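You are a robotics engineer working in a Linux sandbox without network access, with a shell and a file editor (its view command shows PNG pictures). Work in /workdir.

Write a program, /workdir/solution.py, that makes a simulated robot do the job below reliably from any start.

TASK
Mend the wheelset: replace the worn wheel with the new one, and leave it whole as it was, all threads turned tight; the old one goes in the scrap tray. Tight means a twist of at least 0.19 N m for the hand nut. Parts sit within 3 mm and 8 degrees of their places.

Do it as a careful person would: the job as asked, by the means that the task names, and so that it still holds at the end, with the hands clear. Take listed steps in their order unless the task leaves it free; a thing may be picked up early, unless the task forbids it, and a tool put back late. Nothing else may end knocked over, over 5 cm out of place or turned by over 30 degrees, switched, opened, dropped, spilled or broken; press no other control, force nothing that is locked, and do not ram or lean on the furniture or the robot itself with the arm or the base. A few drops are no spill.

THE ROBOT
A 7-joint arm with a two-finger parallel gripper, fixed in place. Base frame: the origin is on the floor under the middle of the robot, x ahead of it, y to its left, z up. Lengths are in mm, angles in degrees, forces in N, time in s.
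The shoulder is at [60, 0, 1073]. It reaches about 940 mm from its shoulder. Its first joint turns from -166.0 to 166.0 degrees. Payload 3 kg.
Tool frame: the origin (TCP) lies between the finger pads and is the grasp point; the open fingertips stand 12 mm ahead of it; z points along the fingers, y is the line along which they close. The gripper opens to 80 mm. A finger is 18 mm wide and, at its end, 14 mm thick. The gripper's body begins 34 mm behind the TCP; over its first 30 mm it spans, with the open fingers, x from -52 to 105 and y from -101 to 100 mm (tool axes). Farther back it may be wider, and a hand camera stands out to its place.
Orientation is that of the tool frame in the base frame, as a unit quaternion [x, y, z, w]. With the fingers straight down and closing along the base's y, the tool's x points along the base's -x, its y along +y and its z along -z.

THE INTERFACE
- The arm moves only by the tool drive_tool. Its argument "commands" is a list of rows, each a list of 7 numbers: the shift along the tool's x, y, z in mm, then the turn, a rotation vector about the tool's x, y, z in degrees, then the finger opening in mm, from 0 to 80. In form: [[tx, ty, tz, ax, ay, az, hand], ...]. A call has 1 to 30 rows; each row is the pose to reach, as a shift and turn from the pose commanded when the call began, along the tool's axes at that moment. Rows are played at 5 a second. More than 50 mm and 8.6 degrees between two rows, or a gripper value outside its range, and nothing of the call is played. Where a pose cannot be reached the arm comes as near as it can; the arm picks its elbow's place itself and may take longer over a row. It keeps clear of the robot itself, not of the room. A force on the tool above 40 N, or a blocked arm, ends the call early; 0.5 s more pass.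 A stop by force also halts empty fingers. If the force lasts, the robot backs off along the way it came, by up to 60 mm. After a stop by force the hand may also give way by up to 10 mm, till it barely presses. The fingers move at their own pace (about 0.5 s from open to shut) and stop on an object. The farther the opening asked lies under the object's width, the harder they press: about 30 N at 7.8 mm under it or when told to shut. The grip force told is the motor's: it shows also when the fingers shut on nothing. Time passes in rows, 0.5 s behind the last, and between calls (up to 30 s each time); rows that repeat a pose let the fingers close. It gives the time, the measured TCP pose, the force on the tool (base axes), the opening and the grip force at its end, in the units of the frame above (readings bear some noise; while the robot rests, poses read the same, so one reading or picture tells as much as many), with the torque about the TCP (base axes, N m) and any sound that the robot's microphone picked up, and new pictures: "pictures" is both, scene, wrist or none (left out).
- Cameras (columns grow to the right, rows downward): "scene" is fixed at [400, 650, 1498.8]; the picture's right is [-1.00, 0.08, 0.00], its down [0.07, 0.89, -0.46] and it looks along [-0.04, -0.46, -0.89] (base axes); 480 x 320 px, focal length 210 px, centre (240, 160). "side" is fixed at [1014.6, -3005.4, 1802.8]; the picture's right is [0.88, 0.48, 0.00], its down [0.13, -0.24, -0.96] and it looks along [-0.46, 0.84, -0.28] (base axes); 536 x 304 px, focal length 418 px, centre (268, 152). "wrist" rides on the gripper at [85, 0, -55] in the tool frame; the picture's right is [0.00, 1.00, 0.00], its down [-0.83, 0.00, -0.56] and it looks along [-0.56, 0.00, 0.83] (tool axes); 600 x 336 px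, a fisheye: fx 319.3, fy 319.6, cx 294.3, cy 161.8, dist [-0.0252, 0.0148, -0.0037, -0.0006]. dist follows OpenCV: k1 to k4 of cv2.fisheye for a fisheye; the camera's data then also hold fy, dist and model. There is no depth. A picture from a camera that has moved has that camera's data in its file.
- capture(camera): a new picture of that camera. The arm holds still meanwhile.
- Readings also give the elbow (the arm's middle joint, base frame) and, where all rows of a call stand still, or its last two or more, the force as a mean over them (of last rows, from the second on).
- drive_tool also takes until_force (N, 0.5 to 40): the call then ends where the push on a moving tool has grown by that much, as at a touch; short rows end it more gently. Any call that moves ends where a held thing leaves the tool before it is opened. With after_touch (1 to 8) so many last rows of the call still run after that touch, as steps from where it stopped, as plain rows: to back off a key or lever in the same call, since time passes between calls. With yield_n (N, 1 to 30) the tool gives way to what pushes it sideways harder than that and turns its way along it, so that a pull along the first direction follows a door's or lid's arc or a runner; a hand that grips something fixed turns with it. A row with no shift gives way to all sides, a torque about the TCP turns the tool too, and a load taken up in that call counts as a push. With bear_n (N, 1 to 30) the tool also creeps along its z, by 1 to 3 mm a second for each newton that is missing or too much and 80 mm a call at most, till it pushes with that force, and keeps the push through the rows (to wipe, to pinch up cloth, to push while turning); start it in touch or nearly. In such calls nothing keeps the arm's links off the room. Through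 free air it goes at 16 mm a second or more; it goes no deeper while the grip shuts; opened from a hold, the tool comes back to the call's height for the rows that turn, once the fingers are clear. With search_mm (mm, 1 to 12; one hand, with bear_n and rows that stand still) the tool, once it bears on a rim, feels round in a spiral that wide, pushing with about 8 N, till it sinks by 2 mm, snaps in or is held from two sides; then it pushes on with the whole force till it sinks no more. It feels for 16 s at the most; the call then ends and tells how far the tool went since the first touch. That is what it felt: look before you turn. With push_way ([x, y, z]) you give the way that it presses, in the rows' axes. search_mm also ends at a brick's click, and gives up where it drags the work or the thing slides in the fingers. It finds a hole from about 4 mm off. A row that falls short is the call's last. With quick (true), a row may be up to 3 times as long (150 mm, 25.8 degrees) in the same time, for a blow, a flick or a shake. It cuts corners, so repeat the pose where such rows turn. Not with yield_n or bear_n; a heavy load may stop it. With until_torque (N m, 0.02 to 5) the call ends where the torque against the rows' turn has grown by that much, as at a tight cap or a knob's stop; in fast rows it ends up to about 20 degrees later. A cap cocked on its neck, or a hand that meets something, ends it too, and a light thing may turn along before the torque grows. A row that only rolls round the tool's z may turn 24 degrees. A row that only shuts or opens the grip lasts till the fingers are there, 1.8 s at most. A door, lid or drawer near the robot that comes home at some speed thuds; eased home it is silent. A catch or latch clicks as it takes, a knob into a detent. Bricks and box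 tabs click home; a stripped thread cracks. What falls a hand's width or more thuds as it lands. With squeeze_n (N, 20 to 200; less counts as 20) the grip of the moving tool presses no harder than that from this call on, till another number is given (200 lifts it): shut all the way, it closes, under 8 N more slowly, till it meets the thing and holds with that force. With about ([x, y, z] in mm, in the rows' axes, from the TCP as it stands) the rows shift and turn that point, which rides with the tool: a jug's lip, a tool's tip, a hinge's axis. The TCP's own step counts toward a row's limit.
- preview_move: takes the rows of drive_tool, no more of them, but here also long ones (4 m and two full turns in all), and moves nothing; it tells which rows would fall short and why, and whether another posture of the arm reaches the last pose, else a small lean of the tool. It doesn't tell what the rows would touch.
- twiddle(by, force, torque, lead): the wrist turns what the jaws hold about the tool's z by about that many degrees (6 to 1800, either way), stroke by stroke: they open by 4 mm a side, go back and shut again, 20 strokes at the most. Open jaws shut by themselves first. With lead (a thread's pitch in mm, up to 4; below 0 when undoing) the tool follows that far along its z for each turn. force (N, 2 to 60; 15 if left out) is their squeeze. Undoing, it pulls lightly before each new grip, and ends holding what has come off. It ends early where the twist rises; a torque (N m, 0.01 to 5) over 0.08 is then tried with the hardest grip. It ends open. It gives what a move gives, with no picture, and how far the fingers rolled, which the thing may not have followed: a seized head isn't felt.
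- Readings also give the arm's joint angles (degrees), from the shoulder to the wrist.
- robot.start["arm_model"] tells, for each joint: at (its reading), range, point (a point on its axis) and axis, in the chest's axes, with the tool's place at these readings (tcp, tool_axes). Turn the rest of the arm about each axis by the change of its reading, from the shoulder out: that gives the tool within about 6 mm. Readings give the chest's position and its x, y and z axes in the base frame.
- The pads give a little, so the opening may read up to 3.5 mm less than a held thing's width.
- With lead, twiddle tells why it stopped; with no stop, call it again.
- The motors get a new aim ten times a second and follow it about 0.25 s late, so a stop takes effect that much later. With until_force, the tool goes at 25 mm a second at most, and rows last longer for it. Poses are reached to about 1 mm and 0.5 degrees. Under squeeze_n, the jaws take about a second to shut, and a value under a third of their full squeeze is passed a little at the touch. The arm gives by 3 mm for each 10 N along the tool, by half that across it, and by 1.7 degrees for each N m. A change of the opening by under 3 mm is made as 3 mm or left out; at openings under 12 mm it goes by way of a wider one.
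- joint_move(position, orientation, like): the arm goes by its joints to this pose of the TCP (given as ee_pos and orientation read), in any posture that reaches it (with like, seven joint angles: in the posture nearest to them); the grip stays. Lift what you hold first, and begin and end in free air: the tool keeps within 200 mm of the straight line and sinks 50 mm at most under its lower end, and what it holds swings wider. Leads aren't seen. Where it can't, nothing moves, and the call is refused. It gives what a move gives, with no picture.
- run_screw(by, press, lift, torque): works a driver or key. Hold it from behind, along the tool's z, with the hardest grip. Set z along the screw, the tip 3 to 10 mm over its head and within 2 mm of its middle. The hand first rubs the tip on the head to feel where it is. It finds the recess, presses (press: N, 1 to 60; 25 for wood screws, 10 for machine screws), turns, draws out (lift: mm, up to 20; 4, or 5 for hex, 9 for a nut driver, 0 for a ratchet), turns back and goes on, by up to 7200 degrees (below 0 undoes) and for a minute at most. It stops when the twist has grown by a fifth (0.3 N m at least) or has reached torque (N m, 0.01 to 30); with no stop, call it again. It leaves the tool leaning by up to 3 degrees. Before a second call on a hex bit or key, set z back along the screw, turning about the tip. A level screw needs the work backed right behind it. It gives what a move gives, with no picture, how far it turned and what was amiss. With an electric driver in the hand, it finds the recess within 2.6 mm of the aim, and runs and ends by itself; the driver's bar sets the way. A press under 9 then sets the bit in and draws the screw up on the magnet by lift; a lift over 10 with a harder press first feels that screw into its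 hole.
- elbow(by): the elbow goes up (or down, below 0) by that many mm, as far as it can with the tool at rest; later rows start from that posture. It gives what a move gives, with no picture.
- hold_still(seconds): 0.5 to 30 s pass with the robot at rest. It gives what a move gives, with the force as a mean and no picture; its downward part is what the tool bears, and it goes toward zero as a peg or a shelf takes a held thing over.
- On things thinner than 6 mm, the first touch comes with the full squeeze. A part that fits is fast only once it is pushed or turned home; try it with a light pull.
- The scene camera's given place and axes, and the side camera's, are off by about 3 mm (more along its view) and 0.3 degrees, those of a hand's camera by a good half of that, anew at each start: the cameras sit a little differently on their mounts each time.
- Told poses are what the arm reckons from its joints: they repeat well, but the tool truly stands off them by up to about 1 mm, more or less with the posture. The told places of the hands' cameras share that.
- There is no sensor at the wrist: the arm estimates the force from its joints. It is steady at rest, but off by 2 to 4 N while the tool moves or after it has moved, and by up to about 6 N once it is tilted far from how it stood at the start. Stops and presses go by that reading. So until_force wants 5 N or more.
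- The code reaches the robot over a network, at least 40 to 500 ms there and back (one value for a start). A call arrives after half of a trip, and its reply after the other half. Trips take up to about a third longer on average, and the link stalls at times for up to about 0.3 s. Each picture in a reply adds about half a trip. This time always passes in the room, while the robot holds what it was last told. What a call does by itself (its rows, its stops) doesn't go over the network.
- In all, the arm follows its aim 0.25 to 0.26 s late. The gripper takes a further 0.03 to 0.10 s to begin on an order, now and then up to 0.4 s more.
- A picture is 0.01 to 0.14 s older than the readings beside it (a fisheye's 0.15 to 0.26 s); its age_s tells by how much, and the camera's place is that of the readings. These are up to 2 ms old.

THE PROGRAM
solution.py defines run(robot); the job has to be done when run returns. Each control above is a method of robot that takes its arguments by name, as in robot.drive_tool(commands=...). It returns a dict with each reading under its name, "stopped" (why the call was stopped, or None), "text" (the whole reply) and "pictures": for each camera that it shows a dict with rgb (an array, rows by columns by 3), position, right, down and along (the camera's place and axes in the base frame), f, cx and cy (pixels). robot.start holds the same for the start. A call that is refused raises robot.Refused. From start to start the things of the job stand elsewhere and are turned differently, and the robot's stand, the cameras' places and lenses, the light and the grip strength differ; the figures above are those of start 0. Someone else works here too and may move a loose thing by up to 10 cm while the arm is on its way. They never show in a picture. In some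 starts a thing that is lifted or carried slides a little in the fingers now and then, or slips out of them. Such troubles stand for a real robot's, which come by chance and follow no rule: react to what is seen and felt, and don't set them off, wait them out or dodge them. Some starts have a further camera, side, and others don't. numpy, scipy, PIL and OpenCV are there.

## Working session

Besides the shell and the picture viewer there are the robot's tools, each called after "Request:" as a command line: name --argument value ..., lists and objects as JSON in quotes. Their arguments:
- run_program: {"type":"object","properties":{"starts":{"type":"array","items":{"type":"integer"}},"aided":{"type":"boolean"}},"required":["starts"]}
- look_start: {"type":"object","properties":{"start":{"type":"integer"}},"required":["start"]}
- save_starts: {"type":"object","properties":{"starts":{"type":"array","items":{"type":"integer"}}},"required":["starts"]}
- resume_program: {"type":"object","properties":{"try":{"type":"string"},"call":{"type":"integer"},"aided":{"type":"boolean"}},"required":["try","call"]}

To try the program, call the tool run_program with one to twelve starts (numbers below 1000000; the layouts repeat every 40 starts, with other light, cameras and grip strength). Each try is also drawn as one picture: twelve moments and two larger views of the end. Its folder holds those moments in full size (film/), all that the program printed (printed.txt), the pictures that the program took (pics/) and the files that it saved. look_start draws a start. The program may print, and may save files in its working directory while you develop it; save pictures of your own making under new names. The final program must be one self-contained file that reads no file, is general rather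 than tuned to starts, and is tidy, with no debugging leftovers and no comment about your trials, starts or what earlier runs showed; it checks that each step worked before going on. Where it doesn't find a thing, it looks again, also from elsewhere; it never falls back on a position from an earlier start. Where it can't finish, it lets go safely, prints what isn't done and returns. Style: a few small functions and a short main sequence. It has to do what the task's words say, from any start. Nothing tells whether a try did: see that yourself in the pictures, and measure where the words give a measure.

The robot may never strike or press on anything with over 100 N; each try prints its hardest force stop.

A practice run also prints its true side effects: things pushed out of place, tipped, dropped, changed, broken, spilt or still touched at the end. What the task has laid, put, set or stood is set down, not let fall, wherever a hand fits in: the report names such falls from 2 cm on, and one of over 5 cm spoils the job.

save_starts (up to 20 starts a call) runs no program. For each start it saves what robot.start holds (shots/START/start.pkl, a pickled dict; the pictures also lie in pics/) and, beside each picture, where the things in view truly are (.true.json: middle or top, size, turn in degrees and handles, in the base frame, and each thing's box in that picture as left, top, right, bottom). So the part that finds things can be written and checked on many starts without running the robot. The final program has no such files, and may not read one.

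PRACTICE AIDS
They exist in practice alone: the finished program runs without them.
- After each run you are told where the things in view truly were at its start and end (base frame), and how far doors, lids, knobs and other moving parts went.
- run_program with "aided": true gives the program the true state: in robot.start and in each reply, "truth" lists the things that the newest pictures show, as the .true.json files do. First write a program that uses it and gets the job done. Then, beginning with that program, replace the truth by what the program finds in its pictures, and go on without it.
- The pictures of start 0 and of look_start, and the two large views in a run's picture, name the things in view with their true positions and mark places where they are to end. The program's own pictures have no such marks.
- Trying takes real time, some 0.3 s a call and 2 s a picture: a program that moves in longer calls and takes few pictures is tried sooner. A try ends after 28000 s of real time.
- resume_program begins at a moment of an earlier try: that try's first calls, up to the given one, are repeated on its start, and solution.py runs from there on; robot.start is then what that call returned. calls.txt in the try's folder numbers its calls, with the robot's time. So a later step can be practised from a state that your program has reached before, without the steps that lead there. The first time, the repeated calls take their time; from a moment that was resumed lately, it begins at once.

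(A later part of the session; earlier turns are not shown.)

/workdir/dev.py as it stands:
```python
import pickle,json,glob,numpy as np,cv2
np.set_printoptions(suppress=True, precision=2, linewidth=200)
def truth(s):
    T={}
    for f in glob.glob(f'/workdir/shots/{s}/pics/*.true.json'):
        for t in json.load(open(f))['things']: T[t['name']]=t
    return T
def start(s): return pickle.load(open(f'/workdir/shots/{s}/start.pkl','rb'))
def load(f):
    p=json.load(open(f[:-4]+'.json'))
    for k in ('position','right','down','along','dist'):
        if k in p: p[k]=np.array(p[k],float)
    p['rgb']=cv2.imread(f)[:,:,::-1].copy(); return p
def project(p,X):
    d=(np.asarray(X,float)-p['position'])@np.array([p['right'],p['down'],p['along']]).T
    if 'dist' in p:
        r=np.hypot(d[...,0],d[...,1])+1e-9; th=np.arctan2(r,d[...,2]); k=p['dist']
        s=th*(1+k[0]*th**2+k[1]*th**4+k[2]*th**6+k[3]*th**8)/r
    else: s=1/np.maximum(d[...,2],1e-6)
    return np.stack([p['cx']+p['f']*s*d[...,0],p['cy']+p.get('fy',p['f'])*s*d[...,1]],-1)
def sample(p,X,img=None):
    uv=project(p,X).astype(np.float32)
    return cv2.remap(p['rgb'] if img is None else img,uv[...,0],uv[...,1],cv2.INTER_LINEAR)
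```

```bash
cd /workdir && sed -n 262,385p runs/013_start33/log.txt | cut -c1-260
```

```text
 243.4   VIEW 29
 243.4   MEASURE worn wheel held [0.91] [722.8  259.85 907.26] tilt 0.5 x 21.3 TRUE [723.0, 260.0, 921.0] tilt 0 key -180.0 ERR [-0.32 -0.19  0.26] 0.5
 243.4   HOLD [-0.28 -0.28 28.64] axis [ 0.87 -0.02] yaw -180.0
 243.4 >> scrap
 245.3 #158 rows 6 {} p [765.9, 101.9, 1006.0] sw 0.3 tilt 0.2 F [1.5, -0.1, -4.5] Tz 0.09 w 45.1 g 40.1 j [ 6 32  2 81 -1 65  0] 
 246.3 #159 rows 2 {'pictures': 'wrist'} p [766.2, 101.7, 1005.0] sw 0.3 tilt 0.1 F [1.3, -0.2, -4.7] Tz 0.18 w 45.1 g 39.4 j [ 6 32  2 81 -1 65  0] 
 246.3   VIEW 30
 246.3 >> spot_tray
 246.3   -> spot_tray [780.53 104.81 740.4 ]
 246.3 >> plan_put
 246.3   PLAN [780.23 104.97 773.04] swing 82 tilt 0.9
 252.3 #160 rows 11 {} p [780.8, 105.9, 935.8] sw 81.2 tilt 0.9 F [1.2, -0.1, -3.0] Tz -0.05 w 45.1 g 40.2 j [ -2  40  14  79 -11  60 -74] 
 254.1 #161 rows 6 {} p [779.4, 104.9, 833.1] sw 82.2 tilt 0.9 F [0.6, 1.0, -3.5] Tz 0.01 w 45.1 g 40.2 j [ -1  49  13  80 -13  51 -74] 
 255.9 #162 rows 6 {'until_force': 10} p [780.0, 104.5, 808.0] sw 81.7 tilt 0.8 F [1.1, 0.4, -3.3] Tz 0.0 w 45.1 g 39.7 j [ -1  51  12  80 -14  49 -74] 
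 255.9 >> check_hold
 256.8 #163 rows 2 {'pictures': 'wrist'} p [780.0, 104.5, 808.1] sw 81.7 tilt 0.8 F [1.1, 0.4, -3.8] Tz 0.0 w 45.1 g 39.9 j [ -1  51  12  80 -14  49 -74] 
 256.8   VIEW 31
 256.8   MEASURE worn wheel held [0.75, 0.77, 0.73, 0.86] [780.33 104.18 778.9 ] tilt 0.8 x 90.0 TRUE [780.0, 104.0, 793.0] tilt 0 key -111.0 ERR [ 0.3   0.36 -0.1 ] 0.8
 256.8   HOLD [-0.09 -0.25 29.2 ] axis [ 0.07 -0.  ] yaw 180.0
 256.8 >> spot_tray
 256.8   -> spot_tray [768.03  99.81 740.4 ]
 259.8 #164 rows 7 {} p [780.5, 104.3, 935.4] sw 81.8 tilt 0.8 F [1.4, -0.6, -6.0] Tz -0.15 w 45.1 g 40.6 j [ -2  40  14  79 -11  60 -75] 
 262.6 #165 rows 11 {} p [780.4, 104.9, 1005.5] sw 0.3 tilt 0.1 F [1.3, 1.5, -5.9] Tz 0.0 w 45.1 g 39.5 j [ 6 36  2 75 -1 68  0] 
 263.5 #166 rows 2 {'pictures': 'wrist'} p [780.4, 104.8, 1005.2] sw 0.2 tilt 0.1 F [1.3, 1.5, -5.9] Tz -0.03 w 45.1 g 40.4 j [ 6 36  2 75 -1 68  0] 
 263.5   VIEW 32
 263.5 >> spot_tray
 263.5   -> spot_tray [793.03 104.81 740.4 ]
 263.5 >> plan_put
 263.5   PLAN [792.77 104.76 773.6 ] swing 82 tilt 0.1
 269.2 #167 rows 10 {} p [793.1, 104.5, 935.5] sw 81.2 tilt 0.3 F [0.7, -0.6, -1.9] Tz -0.01 w 45.1 g 40.0 j [ -2  43  14  75 -11  62 -75] 
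 271.0 #168 rows 6 {} p [792.9, 104.9, 833.6] sw 82.2 tilt 0.2 F [1.7, -0.5, -3.9] Tz 0.02 w 45.1 g 39.8 j [ -1  51  13  76 -12  53 -75] 
 272.6 #169 rows 5 {'until_force': 10} p [792.6, 105.2, 808.4] sw 82.2 tilt 0.4 F [1.2, -0.5, -2.5] Tz -0.05 w 45.1 g 40.2 j [ -1  54  12  76 -13  51 -75] 
 272.6 >> check_hold
 273.5 #170 rows 2 {'pictures': 'wrist'} p [792.6, 105.2, 808.7] sw 82.2 tilt 0.4 F [1.2, -0.8, -2.5] Tz -0.05 w 45.1 g 40.1 j [ -1  54  12  76 -13  51 -75] 
 273.5   VIEW 33
 273.5   MEASURE worn wheel held [0.83] [793.01 105.22 779.63] tilt 0.3 x 90.3 TRUE [793.0, 105.0, 793.0] tilt 0 key -111.0 ERR [-0.07  0.2   0.62] 0.3
 273.5   HOLD [-0.1  -0.25 29.08] axis [0.25 0.  ] yaw 180.0
 273.5 >> spot_tray
 273.5   -> spot_tray [770.53 102.31 740.4 ]
 276.2 #171 rows 7 {} p [792.5, 105.0, 935.7] sw 82.2 tilt 0.3 F [0.7, -0.2, -4.4] Tz -0.01 w 45.1 g 39.7 j [ -2  43  14  75 -11  62 -76] 
 279.0 #172 rows 11 {} p [792.9, 104.9, 1004.7] sw 0.0 tilt 0.1 F [0.4, 0.3, -5.1] Tz 0.03 w 45.1 g 40.1 j [ 6 39  1 70 -1 69  0] 
 279.9 #173 rows 2 {'pictures': 'wrist'} p [792.9, 104.5, 1004.4] sw 0.1 tilt 0.1 F [0.3, 0.4, -4.9] Tz 0.02 w 45.1 g 40.0 j [ 6 39  1 71 -1 69  0] 
 279.9   VIEW 34
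 279.9 >> spot_tray
 279.9   -> spot_tray [805.53 104.81 740.4 ]
 279.9 >> plan_put
 279.9   PLAN [805.28 104.84 773.48] swing 82 tilt 0.3
 285.8 #174 rows 11 {} p [805.8, 104.9, 935.5] sw 81.6 tilt 0.3 F [-0.4, 0.8, -4.7] Tz 0.12 w 45.1 g 40.2 j [ -1  46  14  69 -11  65 -76] 
 287.5 #175 rows 6 {} p [805.7, 104.6, 834.4] sw 82.0 tilt 0.6 F [1.1, 0.8, -3.8] Tz 0.06 w 45.1 g 40.3 j [  0  54  12  71 -13  55 -75] 
 289.3 #176 rows 6 {'until_force': 10} p [804.3, 104.6, 808.0] sw 82.0 tilt 0.0 F [1.2, -0.5, -4.2] Tz 0.06 w 45.1 g 40.1 j [  0  56  12  71 -13  53 -75] 
 289.3 >> check_hold
 290.3 #177 rows 2 {'pictures': 'wrist'} p [804.4, 104.6, 808.2] sw 82.0 tilt 0.0 F [1.3, -0.4, -4.2] Tz 0.06 w 45.1 g 39.8 j [  0  56  12  71 -13  53 -75] 
 290.3   VIEW 35
 290.3   MEASURE worn wheel held [0.87] [804.67 104.72 779.12] tilt 0.3 x 90.0 TRUE [805.0, 105.0, 793.0] tilt 0 key -111.0 ERR [-0.33 -0.34  0.12] 0.3
 290.3   HOLD [-0.12 -0.27 29.08] axis [0.26 0.  ] yaw 180.0
 290.3 >> spot_tray
 290.3   -> spot_tray [770.53  99.81 740.4 ]
 292.9 #178 rows 7 {} p [804.7, 105.2, 935.0] sw 82.0 tilt 0.5 F [2.0, 0.4, -5.4] Tz 0.05 w 45.1 g 40.0 j [ -1  46  14  69 -11  65 -76] 
 295.7 #179 rows 11 {} p [806.0, 104.8, 1005.4] sw 0.3 tilt 0.3 F [1.3, -0.2, -6.1] Tz 0.02 w 45.1 g 39.8 j [ 6 42  1 65 -1 71  0] 
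 296.7 #180 rows 2 {'pictures': 'wrist'} p [806.2, 104.9, 1006.1] sw -0.1 tilt 0.2 F [1.6, 0.1, -6.0] Tz -0.13 w 45.1 g 39.6 j [ 7 42  1 65 -1 72  0] 
 296.7   VIEW 36
 296.7 >> spot_tray
 296.7   -> spot_tray [765.53 102.31 740.4 ]
 296.7 >> plan_put
 296.7   PLAN [765.26 102.32 773.48] swing 82 tilt 0.3
 302.3 #181 rows 11 {} p [764.7, 102.1, 934.8] sw 81.4 tilt 0.4 F [1.7, -0.2, -4.4] Tz 0.03 w 45.1 g 39.9 j [ -3  37  14  85 -11  58 -75] 
 304.1 #182 rows 6 {} p [765.5, 102.9, 833.7] sw 82.0 tilt 0.5 F [1.4, 0.6, -3.7] Tz -0.03 w 45.1 g 40.7 j [ -2  46  13  86 -13  48 -74] 
 305.9 #183 rows 6 {'until_force': 10} p [764.5, 102.2, 808.9] sw 82.1 tilt 0.2 F [1.1, 0.5, -4.1] Tz 0.16 w 45.1 g 40.2 j [ -2  49  13  85 -13  46 -74] 
 305.9 >> check_hold
 306.8 #184 rows 2 {'pictures': 'wrist'} p [764.5, 102.2, 808.5] sw 81.9 tilt 0.1 F [1.2, 0.5, -4.0] Tz 0.16 w 45.1 g 40.9 j [ -2  49  13  85 -13  46 -74] 
 306.8   VIEW 37
 306.8   MEASURE worn wheel held [0.84] [764.73 102.41 779.4 ] tilt 0.4 x 90.2 TRUE [765.0, 102.0, 793.0] tilt 1 key -111.0 ERR [-0.26  0.31  0.4 ] -0.6
 306.8   HOLD [-0.17 -0.27 29.1 ] axis [0.33 0.  ] yaw 180.0
 306.8 >> spot_tray
 306.8   -> spot_tray [768.03  99.81 740.4 ]
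 306.8 >> set_down
 308.3 #185 rows 1 {} p [765.8, 101.5, 808.2] sw 82.0 tilt 0.1 F [1.0, 0.8, -4.3] Tz 0.12 w 45.1 g 39.5 j [ -2  49  13  85 -13  47 -74] 
 310.1 #186 rows 6 {'until_force': 7} p [764.7, 103.1, 781.9] sw 82.0 tilt 0.5 F [1.1, -0.2, -4.8] Tz -0.1 w 45.1 g 40.2 j [ -1  52  12  83 -13  45 -74] 
 312.2 #187 rows 9 {'until_force': 7} p [766.0, 102.4, 773.3] sw 82.1 tilt 0.2 F [-0.2, -0.3, -2.9] Tz 0.04 w 45.1 g 40.2 j [ -1  53  12  83 -14  44 -74] ['stopped in row 8: the force on the tool changed by as much as was asked; the commanded pose now lies on 
 313.2 #188 rows 1 {'squeeze_n': 200} p [765.0, 102.0, 773.6] sw 82.1 tilt 0.1 F [0.7, -0.2, -0.8] Tz 0.01 w 63.3 g 0.1 j [ -1  53  12  84 -14  44 -74] 
 314.4 #189 rows 3 {} p [765.0, 101.5, 803.0] sw 82.0 tilt 0.2 F [0.4, 0.4, -1.6] Tz -0.21 w 63.3 g 0.0 j [ -2  49  13  85 -13  46 -74] 
 314.4   -> set_down True
 314.4 >> is_scrapped
 316.3 #190 rows 7 {} p [765.2, 102.2, 935.3] sw 82.1 tilt 0.2 F [1.8, -0.4, -1.6] Tz 0.04 w 63.3 g 0.2 j [ -3  37  15  85 -10  58 -76] 
 319.1 #191 rows 11 {} p [696.3, 92.2, 1005.6] sw -0.3 tilt 0.2 F [3.0, 0.0, -1.1] Tz 0.02 w 63.3 g 0.2 j [  4  19   4 101  -1  58   1] 
 320.1 #192 rows 2 {'pictures': 'wrist'} p [696.5, 92.3, 1005.7] sw -0.1 tilt 0.3 F [2.7, 0.1, -1.1] Tz -0.03 w 63.3 g 0.2 j [  4  19   4 101  -1  58   1] 
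 320.1   VIEW 38
 320.1 >> spot_tray
 320.1   -> spot_tray [765.53 102.31 740.4 ]
 320.1   -> is_scrapped True
 320.1 >> find_key
 324.2 #193 rows 7 {} p [723.4, 260.1, 934.5] sw -0.3 tilt 0.2 F [1.3, -0.6, -1.0] Tz 0.08 w 63.3 g 0.0 j [14 37  8 85 -6 57  3] 
 325.0 #194 rows 1 {} p [723.5, 260.2, 911.5] sw 0.2 tilt 0.3 F [1.7, 0.0, -0.7] Tz 0.04 w 63.3 g 0.0 j [14 39  8 85 -6 55  3] 
 325.9 #195 rows 2 {'pictures': 'wrist'} p [723.1, 259.9, 911.0] sw 0.2 tilt 0.2 F [1.5, 0.2, -1.1] Tz 0.03 w 63.3 g 0.0 j [14 39  8 85 -6 55  3] 
 325.9   VIEW 39
 325.9   MEASURE polishing wheel  [0.81] [723.04 259.83 797.85] tilt 0.0 x 179.5 TRUE [723.0, 260.0, 812.0] tilt 0 key -180.0 ERR [ 0.05 -0.17 -0.15] 0.0 KEYERR -0.5
 327.1 #196 rows 3 {} p [723.7, 259.1, 910.6] sw -21.9 tilt 0.3 F [1.4, 0.1, -0.1] Tz 0.04 w 63.3 g 0.1 j [17 38  4 86 -3 55 23] 
 328.1 #197 rows 2 {'pictures': 'wrist'} p [723.4, 259.4, 910.4] sw -21.7 tilt 0.2 F [1.1, -0.3, 0.0] Tz -0.01 w 63.3 g 0.0 j [17 38  4 86 -3 55 23] 
 328.1   VIEW 40
 328.1   MEASURE polishing wheel  [0.84] [723.25 259.52 798.19] tilt 0.1 x -179.6 TRUE [723.0, 260.0, 812.0] tilt 0 key -180.0 ERR [ 0.26 -0.46  0.19] 0.1 KEYERR 0.4
 328.1   KEY -179.60233344589042
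 328.1 >> take new wheel
 329.1 #198 rows 1 {'squeeze_n': 200} p [723.4, 259.4, 910.4] sw -21.7 tilt 0.2 F [1.2, -0.1, 0.2] Tz -0.01 w 80.1 g 0.1 j [17 38  4 86 -3 55 23] 
 329.1 >> locate new wheel
 330.1 #199 rows 2 {} p [723.0, 259.3, 935.3] sw -21.7 tilt 0.2 F [1.1, 1.0, 0.0] Tz -0.02 w 80.1 g 0.0 j [17 36  4 85 -3 57 23] 
 331.6 #200 rows 4 {} p [657.7, 234.3, 1005.2] sw -0.1 tilt 0.0 F [1.5, 0.6, -1.8] Tz 0.19 w 80.1 g 0.1 j [ 13  19   8 101  -3  58   2] 
 332.6 #201 rows 2 {'pictures': 'wrist'} p [657.9, 234.5, 1005.0] sw -0.1 tilt 0.1 F [1.6, 0.4, -1.9] Tz 0.2 w 80.1 g 0.1 j [ 13  19   8 101  -3  58   2] 
 332.6   VIEW 41
 332.6   MEASURE new wheel  [0.09, 0.13, 0.1, 0.11, 0.09, 0.06, 0.07, 0.09, 0.1, 0.07, 0.04, 0.0] None TRUE [822.0, 399.0, 754.0] tilt 0 key 104.0
 332.6   MEASURE new wheel  [0.96] [821.77 397.95 739.99] tilt 0.1 x 101.6 TRUE [822.0, 399.0, 754.0] tilt 0 key 104.0 ERR [-0.21 -1.02 -0.01] 0.1 KEYERR -2.4
 335.6 #202 rows 7 {} p [766.0, 368.6, 936.3] sw -0.5 tilt 0.5 F [0.7, 0.9, -0.6] Tz -0.04 w 80.1 g 0.1 j [24 61  8 42 -8 76  2] 
 336.6 #203 rows 2 {'pictures': 'wrist'} p [766.5, 369.0, 935.4] sw -0.5 tilt 0.5 F [-0.2, 1.1, -1.4] Tz -0.1 w 80.1 g 0.1 j [24 61  8 42 -8 76  2] 
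 336.6   VIEW 42
 336.6   MEASURE new wheel  [0.96] [822.35 398.01 740.19] tilt 0.2 x 103.1 TRUE [822.0, 399.0, 754.0] tilt 0 key 104.0 ERR [ 0.38 -0.97  0.19] 0.2 KEYERR -0.9
 336.6 >> plan_grip new wheel
 336.6   PLAN [819.02 396.64 771.32] swing 175 tilt 24.0
 337.7 #204 rows 25 {} p [768.4, 369.6, 935.8] sw 10.4 tilt 1.3 F [1.5, 0.5, -1.2] Tz 0.17 w 80.1 g 0.2 j [25 70  8 25 -8 85 -8] ['out of reach, approached as far as the arm can: row 2 (row 2: the arm is stretched; short by 3.0 mm and 4.0 de']
 338.5 #205 rows 23 {} p [768.2, 370.2, 933.6] sw 11.9 tilt 1.5 F [1.0, 0.5, -0.9] Tz 0.01 w 80.1 g 0.0 j [ 25  71   9  24  -9  85 -10] ['out of reach, approached as far as the arm can: row 1 (row 1: the arm is stretched; short by 4.0 mm and 5.0 de']
 339.2 #206 rows 28 {'until_force': 10} p [767.0, 369.2, 932.3] sw 15.2 tilt 1.8 F [1.3, 0.4, -1.0] Tz -0.01 w 80.1 g 0.1 j [ 25  72   9  22  -9  87 -13] ['out of reach, approached as far as the arm can: row 1 (row 1: the arm is stretched; short by 4.0 mm and 
 339.2 PRINT trying again: the hand did not get down to its place
 339.2 >> let_go
 340.0 #207 rows 1 {'squeeze_n': 200} p [766.8, 369.2, 932.0] sw 15.2 tilt 1.8 F [1.4, 0.5, -1.1] Tz -0.02 w 80.1 g 0.1 j [ 25  72   9  22  -9  87 -13] 
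 340.9 #208 rows 1 {} p [758.3, 365.1, 935.9] sw 15.0 tilt 2.1 F [2.6, 1.1, -0.9] Tz -0.12 w 80.1 g 0.1 j [ 22  60  12  44 -12  78 -11] 
 340.9 >> take new wheel
```

```bash
cd /workdir && for s in 37 35 20; do echo == $s; n=$(grep -n "did not get down" runs/013_start$s/log.txt | head -1 | cut -d: -f1); sed -n "$((n-7)),$((n))p" runs/013_start$s/log.txt | cut -c1-330; done
```

```text
== 37
 299.8   VIEW 36
 299.8   MEASURE new wheel  [0.96] [561.05 683.18 740.74] tilt 0.1 x -83.9 TRUE [561.0, 683.0, 754.0] tilt 0 key -84.0 ERR [0.06 0.2  0.74] 0.1 KEYERR 0.1
 299.8 >> plan_grip new wheel
 299.8   PLAN [560.07 680.62 771.43] swing 195 tilt 18.0
 301.2 #182 rows 26 {} p [531.7, 644.4, 936.5] sw 16.0 tilt 1.4 F [-0.7, 3.6, 0.9] Tz 0.04 w 79.9 g 0.0 j [ 52  68   5  28  -5  84 -14] ['out of reach, approached as far as the arm can: row 3 (row 3: the arm is stretched; short by 2.0 mm and 7.0 de']
 302.1 #183 rows 24 {} p [531.0, 644.2, 934.4] sw 19.9 tilt 1.7 F [-2.3, 0.3, 0.7] Tz 0.25 w 79.9 g 0.0 j [ 52  69   5  27  -5  85 -18] ['out of reach, approached as far as the arm can: row 1 (row 1: the arm is stretched; short by 3.0 mm and 4.0 de']
 303.1 #184 rows 28 {'until_force': 10} p [531.2, 643.4, 929.8] sw 25.9 tilt 2.1 F [-0.2, 0.8, 0.2] Tz 0.1 w 79.9 g 0.0 j [ 52  71   5  25  -6  85 -24] ['out of reach, approached as far as the arm can: row 2 (row 2: the arm is stretched; short by 6.0 mm and 6.0 de']
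 303.1 PRINT trying again: the hand did not get down to its place
== 35
 289.1   VIEW 36
 289.1   MEASURE new wheel  [0.96] [ 878.36 -197.7   740.53] tilt 0.1 x 128.7 TRUE [879.0, -198.0, 754.0] tilt 0 key 129.0 ERR [-0.61  0.29  0.53] 0.1 KEYERR -0.3
 289.1 >> plan_grip new wheel
 289.1   PLAN [ 875.7  -197.06  771.23] swing 180 tilt 18.0
 290.8 #183 rows 25 {} p [834.7, -187.1, 936.3] sw 21.5 tilt 1.8 F [-0.2, -0.6, 0.8] Tz 0.08 w 79.9 g 0.0 j [-13  70   0  25  -1  86 -21] ['out of reach, approached as far as the arm can: row 4 (row 4: the arm is stretched; short by 4.0 mm and 7.0 de']
 291.6 #184 rows 22 {} p [833.3, -186.6, 933.4] sw 25.2 tilt 2.5 F [-0.9, -0.3, 1.9] Tz 0.0 w 79.9 g 0.0 j [-13  68   0  29  -1  84 -24] ['out of reach, approached as far as the arm can: row 1 (row 1: the arm is stretched; short by 4.0 mm and 4.0 de']
 292.6 #185 rows 27 {'until_force': 10} p [833.0, -186.1, 929.0] sw 30.8 tilt 2.9 F [-0.1, -0.8, 2.2] Tz -0.06 w 79.9 g 0.0 j [-13  70   0  26  -1  85 -30] ['out of reach, approached as far as the arm can: row 2 (row 2: the arm is stretched; short by 6.0 mm and 6.0 de']
 292.6 PRINT trying again: the hand did not get down to its place
== 20
 329.1   VIEW 36
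 329.1   MEASURE new wheel  [0.9] [318.87 798.95 739.68] tilt 0.3 x -152.7 TRUE [319.0, 799.0, 754.0] tilt 0 key -152.0 ERR [-0.16  0.01 -0.32] 0.3 KEYERR -0.7
 329.1 >> plan_grip new wheel
 329.1   PLAN [318.7  796.72 770.1 ] swing 195 tilt 15.0
 331.1 #183 rows 26 {} p [305.4, 758.8, 934.2] sw 26.1 tilt 1.9 F [-0.2, -0.6, -0.8] Tz -0.07 w 79.8 g 0.0 j [ 67  70  17  26 -17  85 -22] ['out of reach, approached as far as the arm can: row 4 (row 4: the arm is stretched; short by 3.0 mm and 4.0 de']
 332.3 #184 rows 23 {} p [304.5, 758.2, 930.0] sw 33.4 tilt 2.5 F [-1.3, -0.6, 0.5] Tz -0.02 w 79.8 g 0.0 j [ 67  70  17  26 -17  85 -29] ['out of reach, approached as far as the arm can: row 2 (row 2: the arm is stretched; short by 6.0 mm and 7.0 de']
 333.5 #185 rows 27 {'until_force': 10} p [304.3, 758.8, 922.8] sw 42.3 tilt 3.0 F [-0.2, 1.1, 0.8] Tz 0.08 w 79.8 g 0.1 j [ 69  71  13  26 -15  85 -39] ['out of reach, approached as far as the arm can: row 2 (row 2: the arm is stretched; short by 4.0 mm and 3.0 de']
 333.5 PRINT trying again: the hand did not get down to its place
```

```bash
cd /workdir && python3 rv.py 2 1.3 013_start33:30,31,34,38 && cat rv.py
```

```text
"""replay views of a practice run: views(folder) -> list of (View, meta)"""
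import sys; sys.path.insert(0,'/workdir')
from dev import *
import main as M
PARTS={p.name:p for p in (M.NUT,M.FLANGE,M.WORN,M.NEW,M.LOWER)}
def files(run): return sorted(glob.glob(f'/workdir/runs/{run}/pics/*_wrist.png'),key=lambda f:int(f.split('/')[-1].split('_')[0]))[1:]
def metas(run): return pickle.load(open(f'/workdir/runs/{run}/views.pkl','rb'))
def view(run,i):
    m=metas(run)[i]; p=load(files(run)[i])
    assert np.allclose(p['position'],m['position'],atol=.2)
    a=M.Arm.__new__(M.Arm); a.reading=m; a.camera=m['camera']; a.held=PARTS.get(m['held']); a.hold=m['hold']
    return M.View(p,a),m
if __name__=='__main__':
    # rv.py cols scale run:i,j,k ...
    ims=[]
    for a in sys.argv[3:]:
        run,idx=a.split(':')
        for i in map(int,idx.split(',')):
            im=cv2.resize(cv2.imread(files(run)[i]),None,fx=float(sys.argv[2]),fy=float(sys.argv[2]),interpolation=cv2.INTER_CUBIC)
            cv2.putText(im,f'{run}:{i}',(3,12),0,0.4,(0,255,0),1); ims.append(im)
    c=int(sys.argv[1])
    while len(ims)%c: ims.append(0*ims[0])
    cv2.imwrite('/workdir/v/a.png',np.vstack([np.hstack(ims[i:i+c]) for i in range(0,len(ims),c)]))
```

View /workdir/v/a.png

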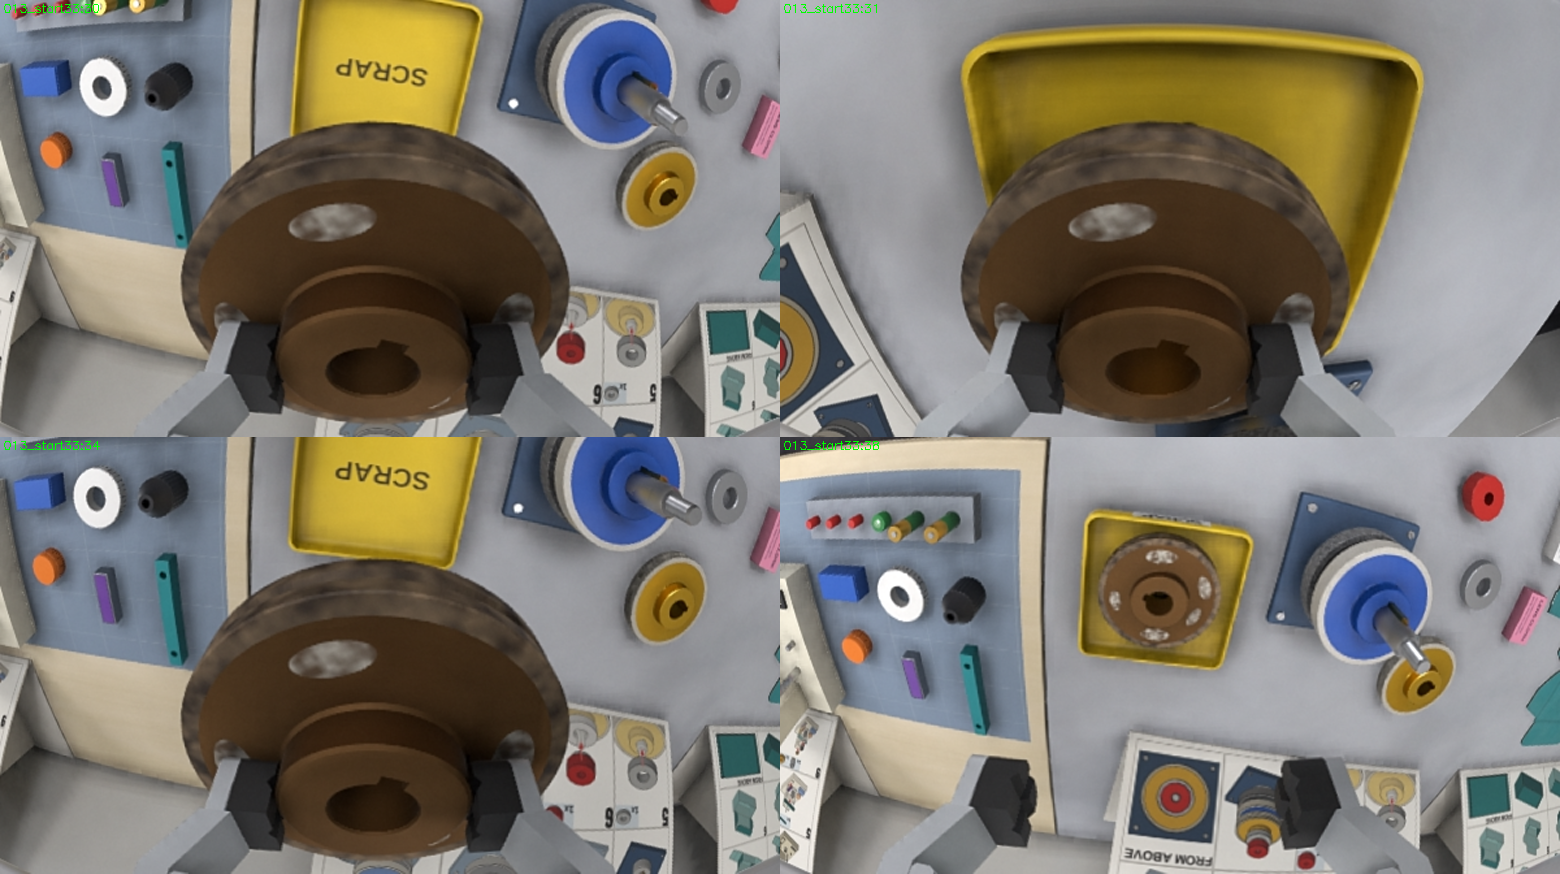

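```bash
cd /workdir && grep -n -E "PRINT" runs/013_start38/log.txt; n=$(grep -n "did not get around" runs/013_start38/log.txt | head -1 | cut -d: -f1); sed -n "$((n-18)),$((n))p" runs/013_start38/log.txt | cut -c1-330
```

```text
270: 273.4 PRINT trying again: the fingers did not get around the worn wheel
302: 296.4 PRINT trying again: the fingers did not get around the worn wheel
609: 542.4 PRINT trying again: the hand nut slipped out of the fingers
657: 588.8 PRINT trying again: the hand nut was not found
705: 636.0 PRINT trying again: the hand nut was not found
753: 683.7 PRINT trying again: the hand nut was not found
801: 730.5 PRINT trying again: the hand nut was not found
849: 777.3 PRINT trying again: the hand nut was not found
897: 824.4 PRINT trying again: the hand nut was not found
901: 827.0 PRINT stopped: gave up on the hand nut; not done: screw the hand nut tight
 261.9   VIEW 27
 261.9   MEASURE worn wheel  [0.87] [623.92 309.35 825.69] tilt 0.2 x 0.0 TRUE [623.0, 310.0, 840.0] tilt 0 key -180.0 ERR [ 0.87 -0.64 -0.31] 0.2
 261.9 >> plan_grip worn wheel
 261.9   PLAN [623.01 309.68 854.5 ] swing 0 tilt 0.0
 262.9 #155 rows 1 {} p [622.5, 309.3, 935.3] sw 0.0 tilt 0.4 F [-0.5, 0.8, 0.0] Tz 0.02 w 79.9 g 0.0 j [ 22  24   7 105  -3  49   2] 
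 263.9 #156 rows 2 {} p [622.7, 310.3, 914.6] sw -0.6 tilt 0.3 F [0.9, 0.9, -0.9] Tz 0.12 w 79.9 g 0.1 j [ 22  26   6 105  -4  48   3] 
 265.8 #157 rows 6 {'until_force': 10} p [623.7, 309.6, 889.5] sw 0.0 tilt 0.3 F [-0.2, 0.7, -1.5] Tz 0.1 w 79.9 g 0.1 j [ 22  29   6 105  -4  45   2] 
 266.8 #158 rows 2 {'pictures': 'wrist'} p [623.7, 309.5, 889.6] sw 0.1 tilt 0.3 F [-0.3, 0.8, -1.7] Tz 0.1 w 79.9 g 0.0 j [ 22  29   6 105  -4  45   2] 
 266.8   VIEW 28
 266.8   MEASURE worn wheel  [0.49, 0.48, 0.53, 0.19, 0.21, 0.19, 0.17, 0.21, 0.18, 0.15, 0.17, 0.38] [622.25 309.56 830.44] tilt 0.6 x -0.0 TRUE [623.0, 310.0, 840.0] tilt 0 key -180.0 ERR [-0.87 -0.53  4.44] 0.6
 268.9 #159 rows 2 {'pictures': 'wrist'} p [623.7, 309.5, 889.6] sw 0.1 tilt 0.3 F [0.0, 1.0, -1.4] Tz 0.09 w 79.9 g 0.1 j [ 22  29   6 105  -4  45   2] 
 268.9   VIEW 29
 268.9   MEASURE worn wheel  [0.46, 0.53, 0.53, 0.16, 0.25, 0.2, 0.14, 0.2, 0.23, 0.15, 0.19, 0.33] [622.54 309.23 830.22] tilt 0.5 x -0.0 TRUE [623.0, 310.0, 840.0] tilt 0 key -180.0 ERR [-0.58 -0.8   4.22] 0.5
 270.7 #160 rows 1 {} p [622.7, 309.4, 882.8] sw 0.3 tilt 0.5 F [0.7, 0.2, -0.8] Tz 0.1 w 63.9 g 0.0 j [ 22  29   6 106  -5  43   2] 
 272.4 #161 rows 5 {'until_force': 7} p [622.6, 309.6, 857.4] sw -0.2 tilt 0.3 F [0.0, -0.3, -0.3] Tz 0.1 w 63.9 g 0.0 j [ 22  32   6 106  -4  41   3] 
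 273.4 #162 rows 2 {'pictures': 'wrist'} p [622.7, 309.7, 857.8] sw -0.2 tilt 0.3 F [0.1, -0.1, -0.2] Tz 0.12 w 63.9 g 0.0 j [ 22  32   6 106  -4  41   3] 
 273.4   VIEW 30
 273.4   MEASURE worn wheel  [0.65, 0.41, 0.22, 0.2, 0.16, 0.0, 0.0, 0.0, 0.0, 0.0, 0.0, 0.0] [623.18 309.75 825.76] tilt 0.3 x 0.0 TRUE [623.0, 310.0, 840.0] tilt 0 key -180.0 ERR [ 0.14 -0.2  -0.24] 0.3
 273.4 PRINT trying again: the fingers did not get around the worn wheel
```

```bash
cd /workdir && for s in 36 6; do grep -n -E "PRINT" runs/013_start$s/log.txt; n=$(grep -n "not seated" runs/013_start$s/log.txt | head -1 | cut -d: -f1); sed -n "$((n-10)),$((n))p" runs/013_start$s/log.txt | cut -c1-330; done
```

```text
349: 371.7 PRINT trying again: the new wheel needs another grip
439: 461.0 PRINT trying again: the new wheel is not seated
679: 753.1 PRINT the wheel set is mended
 449.0 #240 rows 1 {} p [240.7, 573.1, 917.1] sw 163.4 tilt 0.2 F [0.2, 0.8, -3.9] Tz 0.03 w 45.4 g 38.5 j [  22   31   53  114  -33   50 -141] 
 450.1 #241 rows 1 {} p [240.7, 573.5, 917.7] sw 163.4 tilt 0.5 F [1.7, 0.2, -3.4] Tz 0.0 w 45.4 g 39.2 j [  23   32   53  113  -33   51 -141] 
 456.9 #242 rows 29 {'until_force': 9} p [241.4, 573.4, 854.7] sw 163.9 tilt 0.2 F [1.2, -0.6, -2.8] Tz 0.08 w 45.4 g 39.4 j [  27   38   47  114  -39   45 -138] ['stopped in row 29: the force on the tool changed by as much as was asked; the commanded pose now lies on the r']
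 456.9 >> check_seated new wheel
 458.3 #243 rows 1 {'squeeze_n': 200} p [241.4, 573.4, 854.8] sw 163.9 tilt 0.2 F [1.6, 0.2, 0.1] Tz 0.09 w 79.9 g 0.0 j [  27   38   47  114  -39   45 -138] 
 459.7 #244 rows 3 {} p [241.8, 572.5, 889.2] sw 163.9 tilt 0.2 F [0.7, 0.5, -0.7] Tz 0.04 w 79.9 g 0.1 j [  24   34   50  114  -36   47 -140] 
 461.0 #245 rows 2 {'pictures': 'wrist'} p [241.6, 572.6, 889.2] sw 163.9 tilt 0.2 F [0.6, 0.5, -0.4] Tz 0.04 w 79.9 g 0.1 j [  24   34   50  114  -36   47 -140] 
 461.0   VIEW 50
 461.0   MEASURE new wheel  [0.96] None TRUE [241.0, 573.0, 840.0] tilt 0 key -89.0
 461.0   MEASURE new wheel  [] None TRUE [241.0, 573.0, 840.0] tilt 0 key -89.0
 461.0 PRINT trying again: the new wheel is not seated
356: 372.9 PRINT trying again: the new wheel needs another grip
446: 459.8 PRINT trying again: the new wheel is not seated
713: 781.3 PRINT the wheel set is mended
 448.1 #246 rows 1 {} p [622.9, 310.3, 917.2] sw 186.5 tilt 0.4 F [-0.2, -1.1, -3.2] Tz 0.07 w 45.4 g 44.9 j [  -1   31   33  104  -21   51 -172] 
 449.1 #247 rows 1 {} p [623.0, 310.2, 917.2] sw 186.5 tilt 0.4 F [-0.1, -1.2, -3.2] Tz 0.06 w 45.4 g 45.3 j [  -1   31   33  104  -21   51 -172] 
 456.0 #248 rows 29 {'until_force': 9} p [623.0, 310.6, 854.5] sw 186.5 tilt 0.1 F [-0.3, -2.2, -0.9] Tz 0.12 w 45.4 g 45.0 j [   0   37   30  105  -26   44 -170] ['stopped in row 29: the force on the tool changed by as much as was asked; the commanded pose now lies on the r']
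 456.0 >> check_seated new wheel
 457.2 #249 rows 1 {'squeeze_n': 200} p [623.1, 310.7, 854.7] sw 186.5 tilt 0.1 F [0.0, -1.9, 1.3] Tz 0.15 w 79.9 g 0.0 j [   0   37   30  105  -26   44 -170] 
 458.6 #250 rows 3 {} p [623.6, 310.7, 889.9] sw 186.5 tilt 0.1 F [0.6, 0.2, -0.7] Tz 0.08 w 79.9 g 0.0 j [   0   33   32  105  -24   48 -171] 
 459.8 #251 rows 2 {'pictures': 'wrist'} p [623.4, 311.0, 889.7] sw 186.5 tilt 0.1 F [0.5, 0.3, -0.8] Tz 0.09 w 79.9 g 0.0 j [   0   33   32  105  -24   48 -171] 
 459.8   VIEW 51
 459.8   MEASURE new wheel  [1.0] None TRUE [623.0, 311.0, 840.0] tilt 0 key -180.0
 459.8   MEASURE new wheel  [] None TRUE [623.0, 311.0, 840.0] tilt 0 key -180.0
 459.8 PRINT trying again: the new wheel is not seated
```

```bash
cd /workdir && sed -n 598,660p runs/013_start38/log.txt | cut -c1-250 | grep -v "^ *[0-9.]* #.*{} p" | head -40; grep -n -E "PRINT" runs/013_start15/log.txt
```

```text
 531.9   VIEW 78
 531.9   MEASURE hand nut  [0.94] [495.36 407.87 739.72] tilt 0.1 x 0.0 TRUE [495.0, 409.0, 752.0] tilt 0 key -171.0 ERR [ 0.37 -1.13 -0.28] 0.1
 535.1 #334 rows 5 {'until_force': 7} p [495.3, 407.3, 760.3] sw -60.3 tilt 0.4 F [0.7, 1.6, -0.6] Tz 0.02 w 60.5 g 0.0 j [ 38  38   4 114  -7  27  65] 
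 536.1 #335 rows 2 {'pictures': 'wrist'} p [495.4, 407.2, 760.5] sw -60.3 tilt 0.4 F [0.7, 1.5, -0.5] Tz 0.03 w 60.5 g 0.0 j [ 38  38   4 114  -7  27  65] 
 536.1   VIEW 79
 536.1   MEASURE hand nut  [0.87] [495.08 407.97 739.55] tilt 0.2 x 0.0 TRUE [495.0, 409.0, 752.0] tilt 0 key -171.0 ERR [ 0.05 -1.   -0.45] 0.2
 537.3 #336 rows 2 {'until_force': 6} p [495.2, 408.2, 756.5] sw -60.0 tilt 0.1 F [0.4, 1.0, -0.3] Tz 0.01 w 60.5 g 0.0 j [ 37  38   5 114  -6  27  64] 
 538.4 #337 rows 1 {'squeeze_n': 200} p [495.1, 408.2, 756.4] sw -60.0 tilt 0.1 F [0.4, 0.8, -0.5] Tz 0.03 w 42.8 g 30.7 j [ 37  38   5 114  -6  27  64] 
 542.4 PRINT trying again: the hand nut slipped out of the fingers
 542.4 >> let_go
 543.5 #340 rows 1 {'squeeze_n': 200} p [495.4, 407.8, 935.0] sw -59.9 tilt 0.1 F [-0.1, 0.6, -0.5] Tz 0.1 w 15.0 g 0.1 j [ 35  17   7 116  -3  46  62] 
 544.3 >> take hand nut
 545.6 #342 rows 1 {'squeeze_n': 200} p [495.4, 407.8, 935.0] sw -59.9 tilt 0.1 F [-0.2, 0.6, -0.6] Tz 0.1 w 79.6 g 0.1 j [ 35  17   7 116  -3  46  62] 
 545.6 >> locate hand nut
 548.9 #344 rows 2 {'pictures': 'wrist'} p [443.9, 360.2, 1005.7] sw -0.2 tilt 0.3 F [1.0, 2.0, -1.2] Tz 0.02 w 79.6 g 0.1 j [ 29   0  13 127   0  51   0] 
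 548.9   VIEW 80
 548.9   MEASURE hand nut  [] None TRUE [490.0, 353.0, 752.0] tilt 180 key 168.0
 553.3 #346 rows 2 {'pictures': 'wrist'} p [543.0, 357.9, 1005.4] sw 96.5 tilt 0.4 F [1.3, -0.2, -1.0] Tz 0.06 w 79.6 g 0.1 j [ 21  13  15 111  -4  55 -93] 
 553.3   VIEW 81
 553.3   MEASURE hand nut  [] None TRUE [490.0, 353.0, 752.0] tilt 180 key 168.0
 557.8 #348 rows 2 {'pictures': 'wrist'} p [546.2, 455.4, 1005.5] sw 180.4 tilt 0.1 F [1.8, 0.8, -0.6] Tz 0.05 w 79.6 g 0.0 j [  18   26   28   95  -14   62 -171] 
 557.8   VIEW 82
 557.8   MEASURE hand nut  [] None TRUE [490.0, 353.0, 752.0] tilt 180 key 168.0
 567.1 #351 rows 2 {'pictures': 'wrist'} p [446.8, 459.4, 1004.9] sw -96.3 tilt 0.2 F [1.8, 0.1, -0.6] Tz 0.12 w 79.6 g 0.1 j [ 49  12   0 111   0  55  96] 
 567.1   VIEW 83
 567.1   MEASURE hand nut  [] None TRUE [490.0, 353.0, 752.0] tilt 180 key 168.0
 571.6 #353 rows 2 {'pictures': 'wrist'} p [728.2, 281.8, 1004.0] sw -0.0 tilt 0.3 F [0.3, 0.9, -1.0] Tz 0.17 w 79.6 g 0.0 j [23 35 -1 76  1 67  0] 
 571.6   VIEW 84
 571.6   MEASURE hand nut  [] None TRUE [490.0, 353.0, 752.0] tilt 180 key 168.0
 575.0 #355 rows 2 {'pictures': 'wrist'} p [651.2, 416.9, 1004.8] sw -0.0 tilt 0.1 F [2.0, 1.7, -1.7] Tz 0.15 w 79.6 g 0.1 j [32 35  3 77 -2 67  1] 
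 575.0   VIEW 85
 575.0   MEASURE hand nut  [] None TRUE [490.0, 353.0, 752.0] tilt 180 key 168.0
 578.4 #357 rows 2 {'pictures': 'wrist'} p [487.2, 408.7, 1004.7] sw -0.2 tilt 0.3 F [0.2, 0.9, -1.7] Tz 0.06 w 79.6 g 0.0 j [ 35  11   8 114  -2  54   1] 
 578.4   VIEW 86
 578.4   MEASURE hand nut  [] None TRUE [490.0, 353.0, 752.0] tilt 180 key 168.0
 581.9 #359 rows 2 {'pictures': 'wrist'} p [398.1, 265.6, 1006.0] sw 0.4 tilt 0.2 F [-0.4, 0.7, -0.4] Tz 0.07 w 79.6 g 0.0 j [ 32 -15   5 145   1  49  -1] 
 581.9   VIEW 87
 581.9   MEASURE hand nut  [] None TRUE [490.0, 353.0, 752.0] tilt 180 key 168.0
 585.2 #361 rows 2 {'pictures': 'wrist'} p [471.4, 139.4, 1004.6] sw 0.0 tilt 0.1 F [0.3, 0.5, 0.2] Tz 0.1 w 79.6 g 0.1 j [ 24 -14  -5 145  -1  49   1] 
 585.2   VIEW 88
190: 202.8 PRINT trying again: the clamp flange slipped out of the fingers
294: 280.5 PRINT trying again: the worn wheel slipped out of the fingers
367: 333.6 PRINT trying again: the worn wheel slipped out of the fingers
685: 666.5 PRINT the wheel set is mended
```

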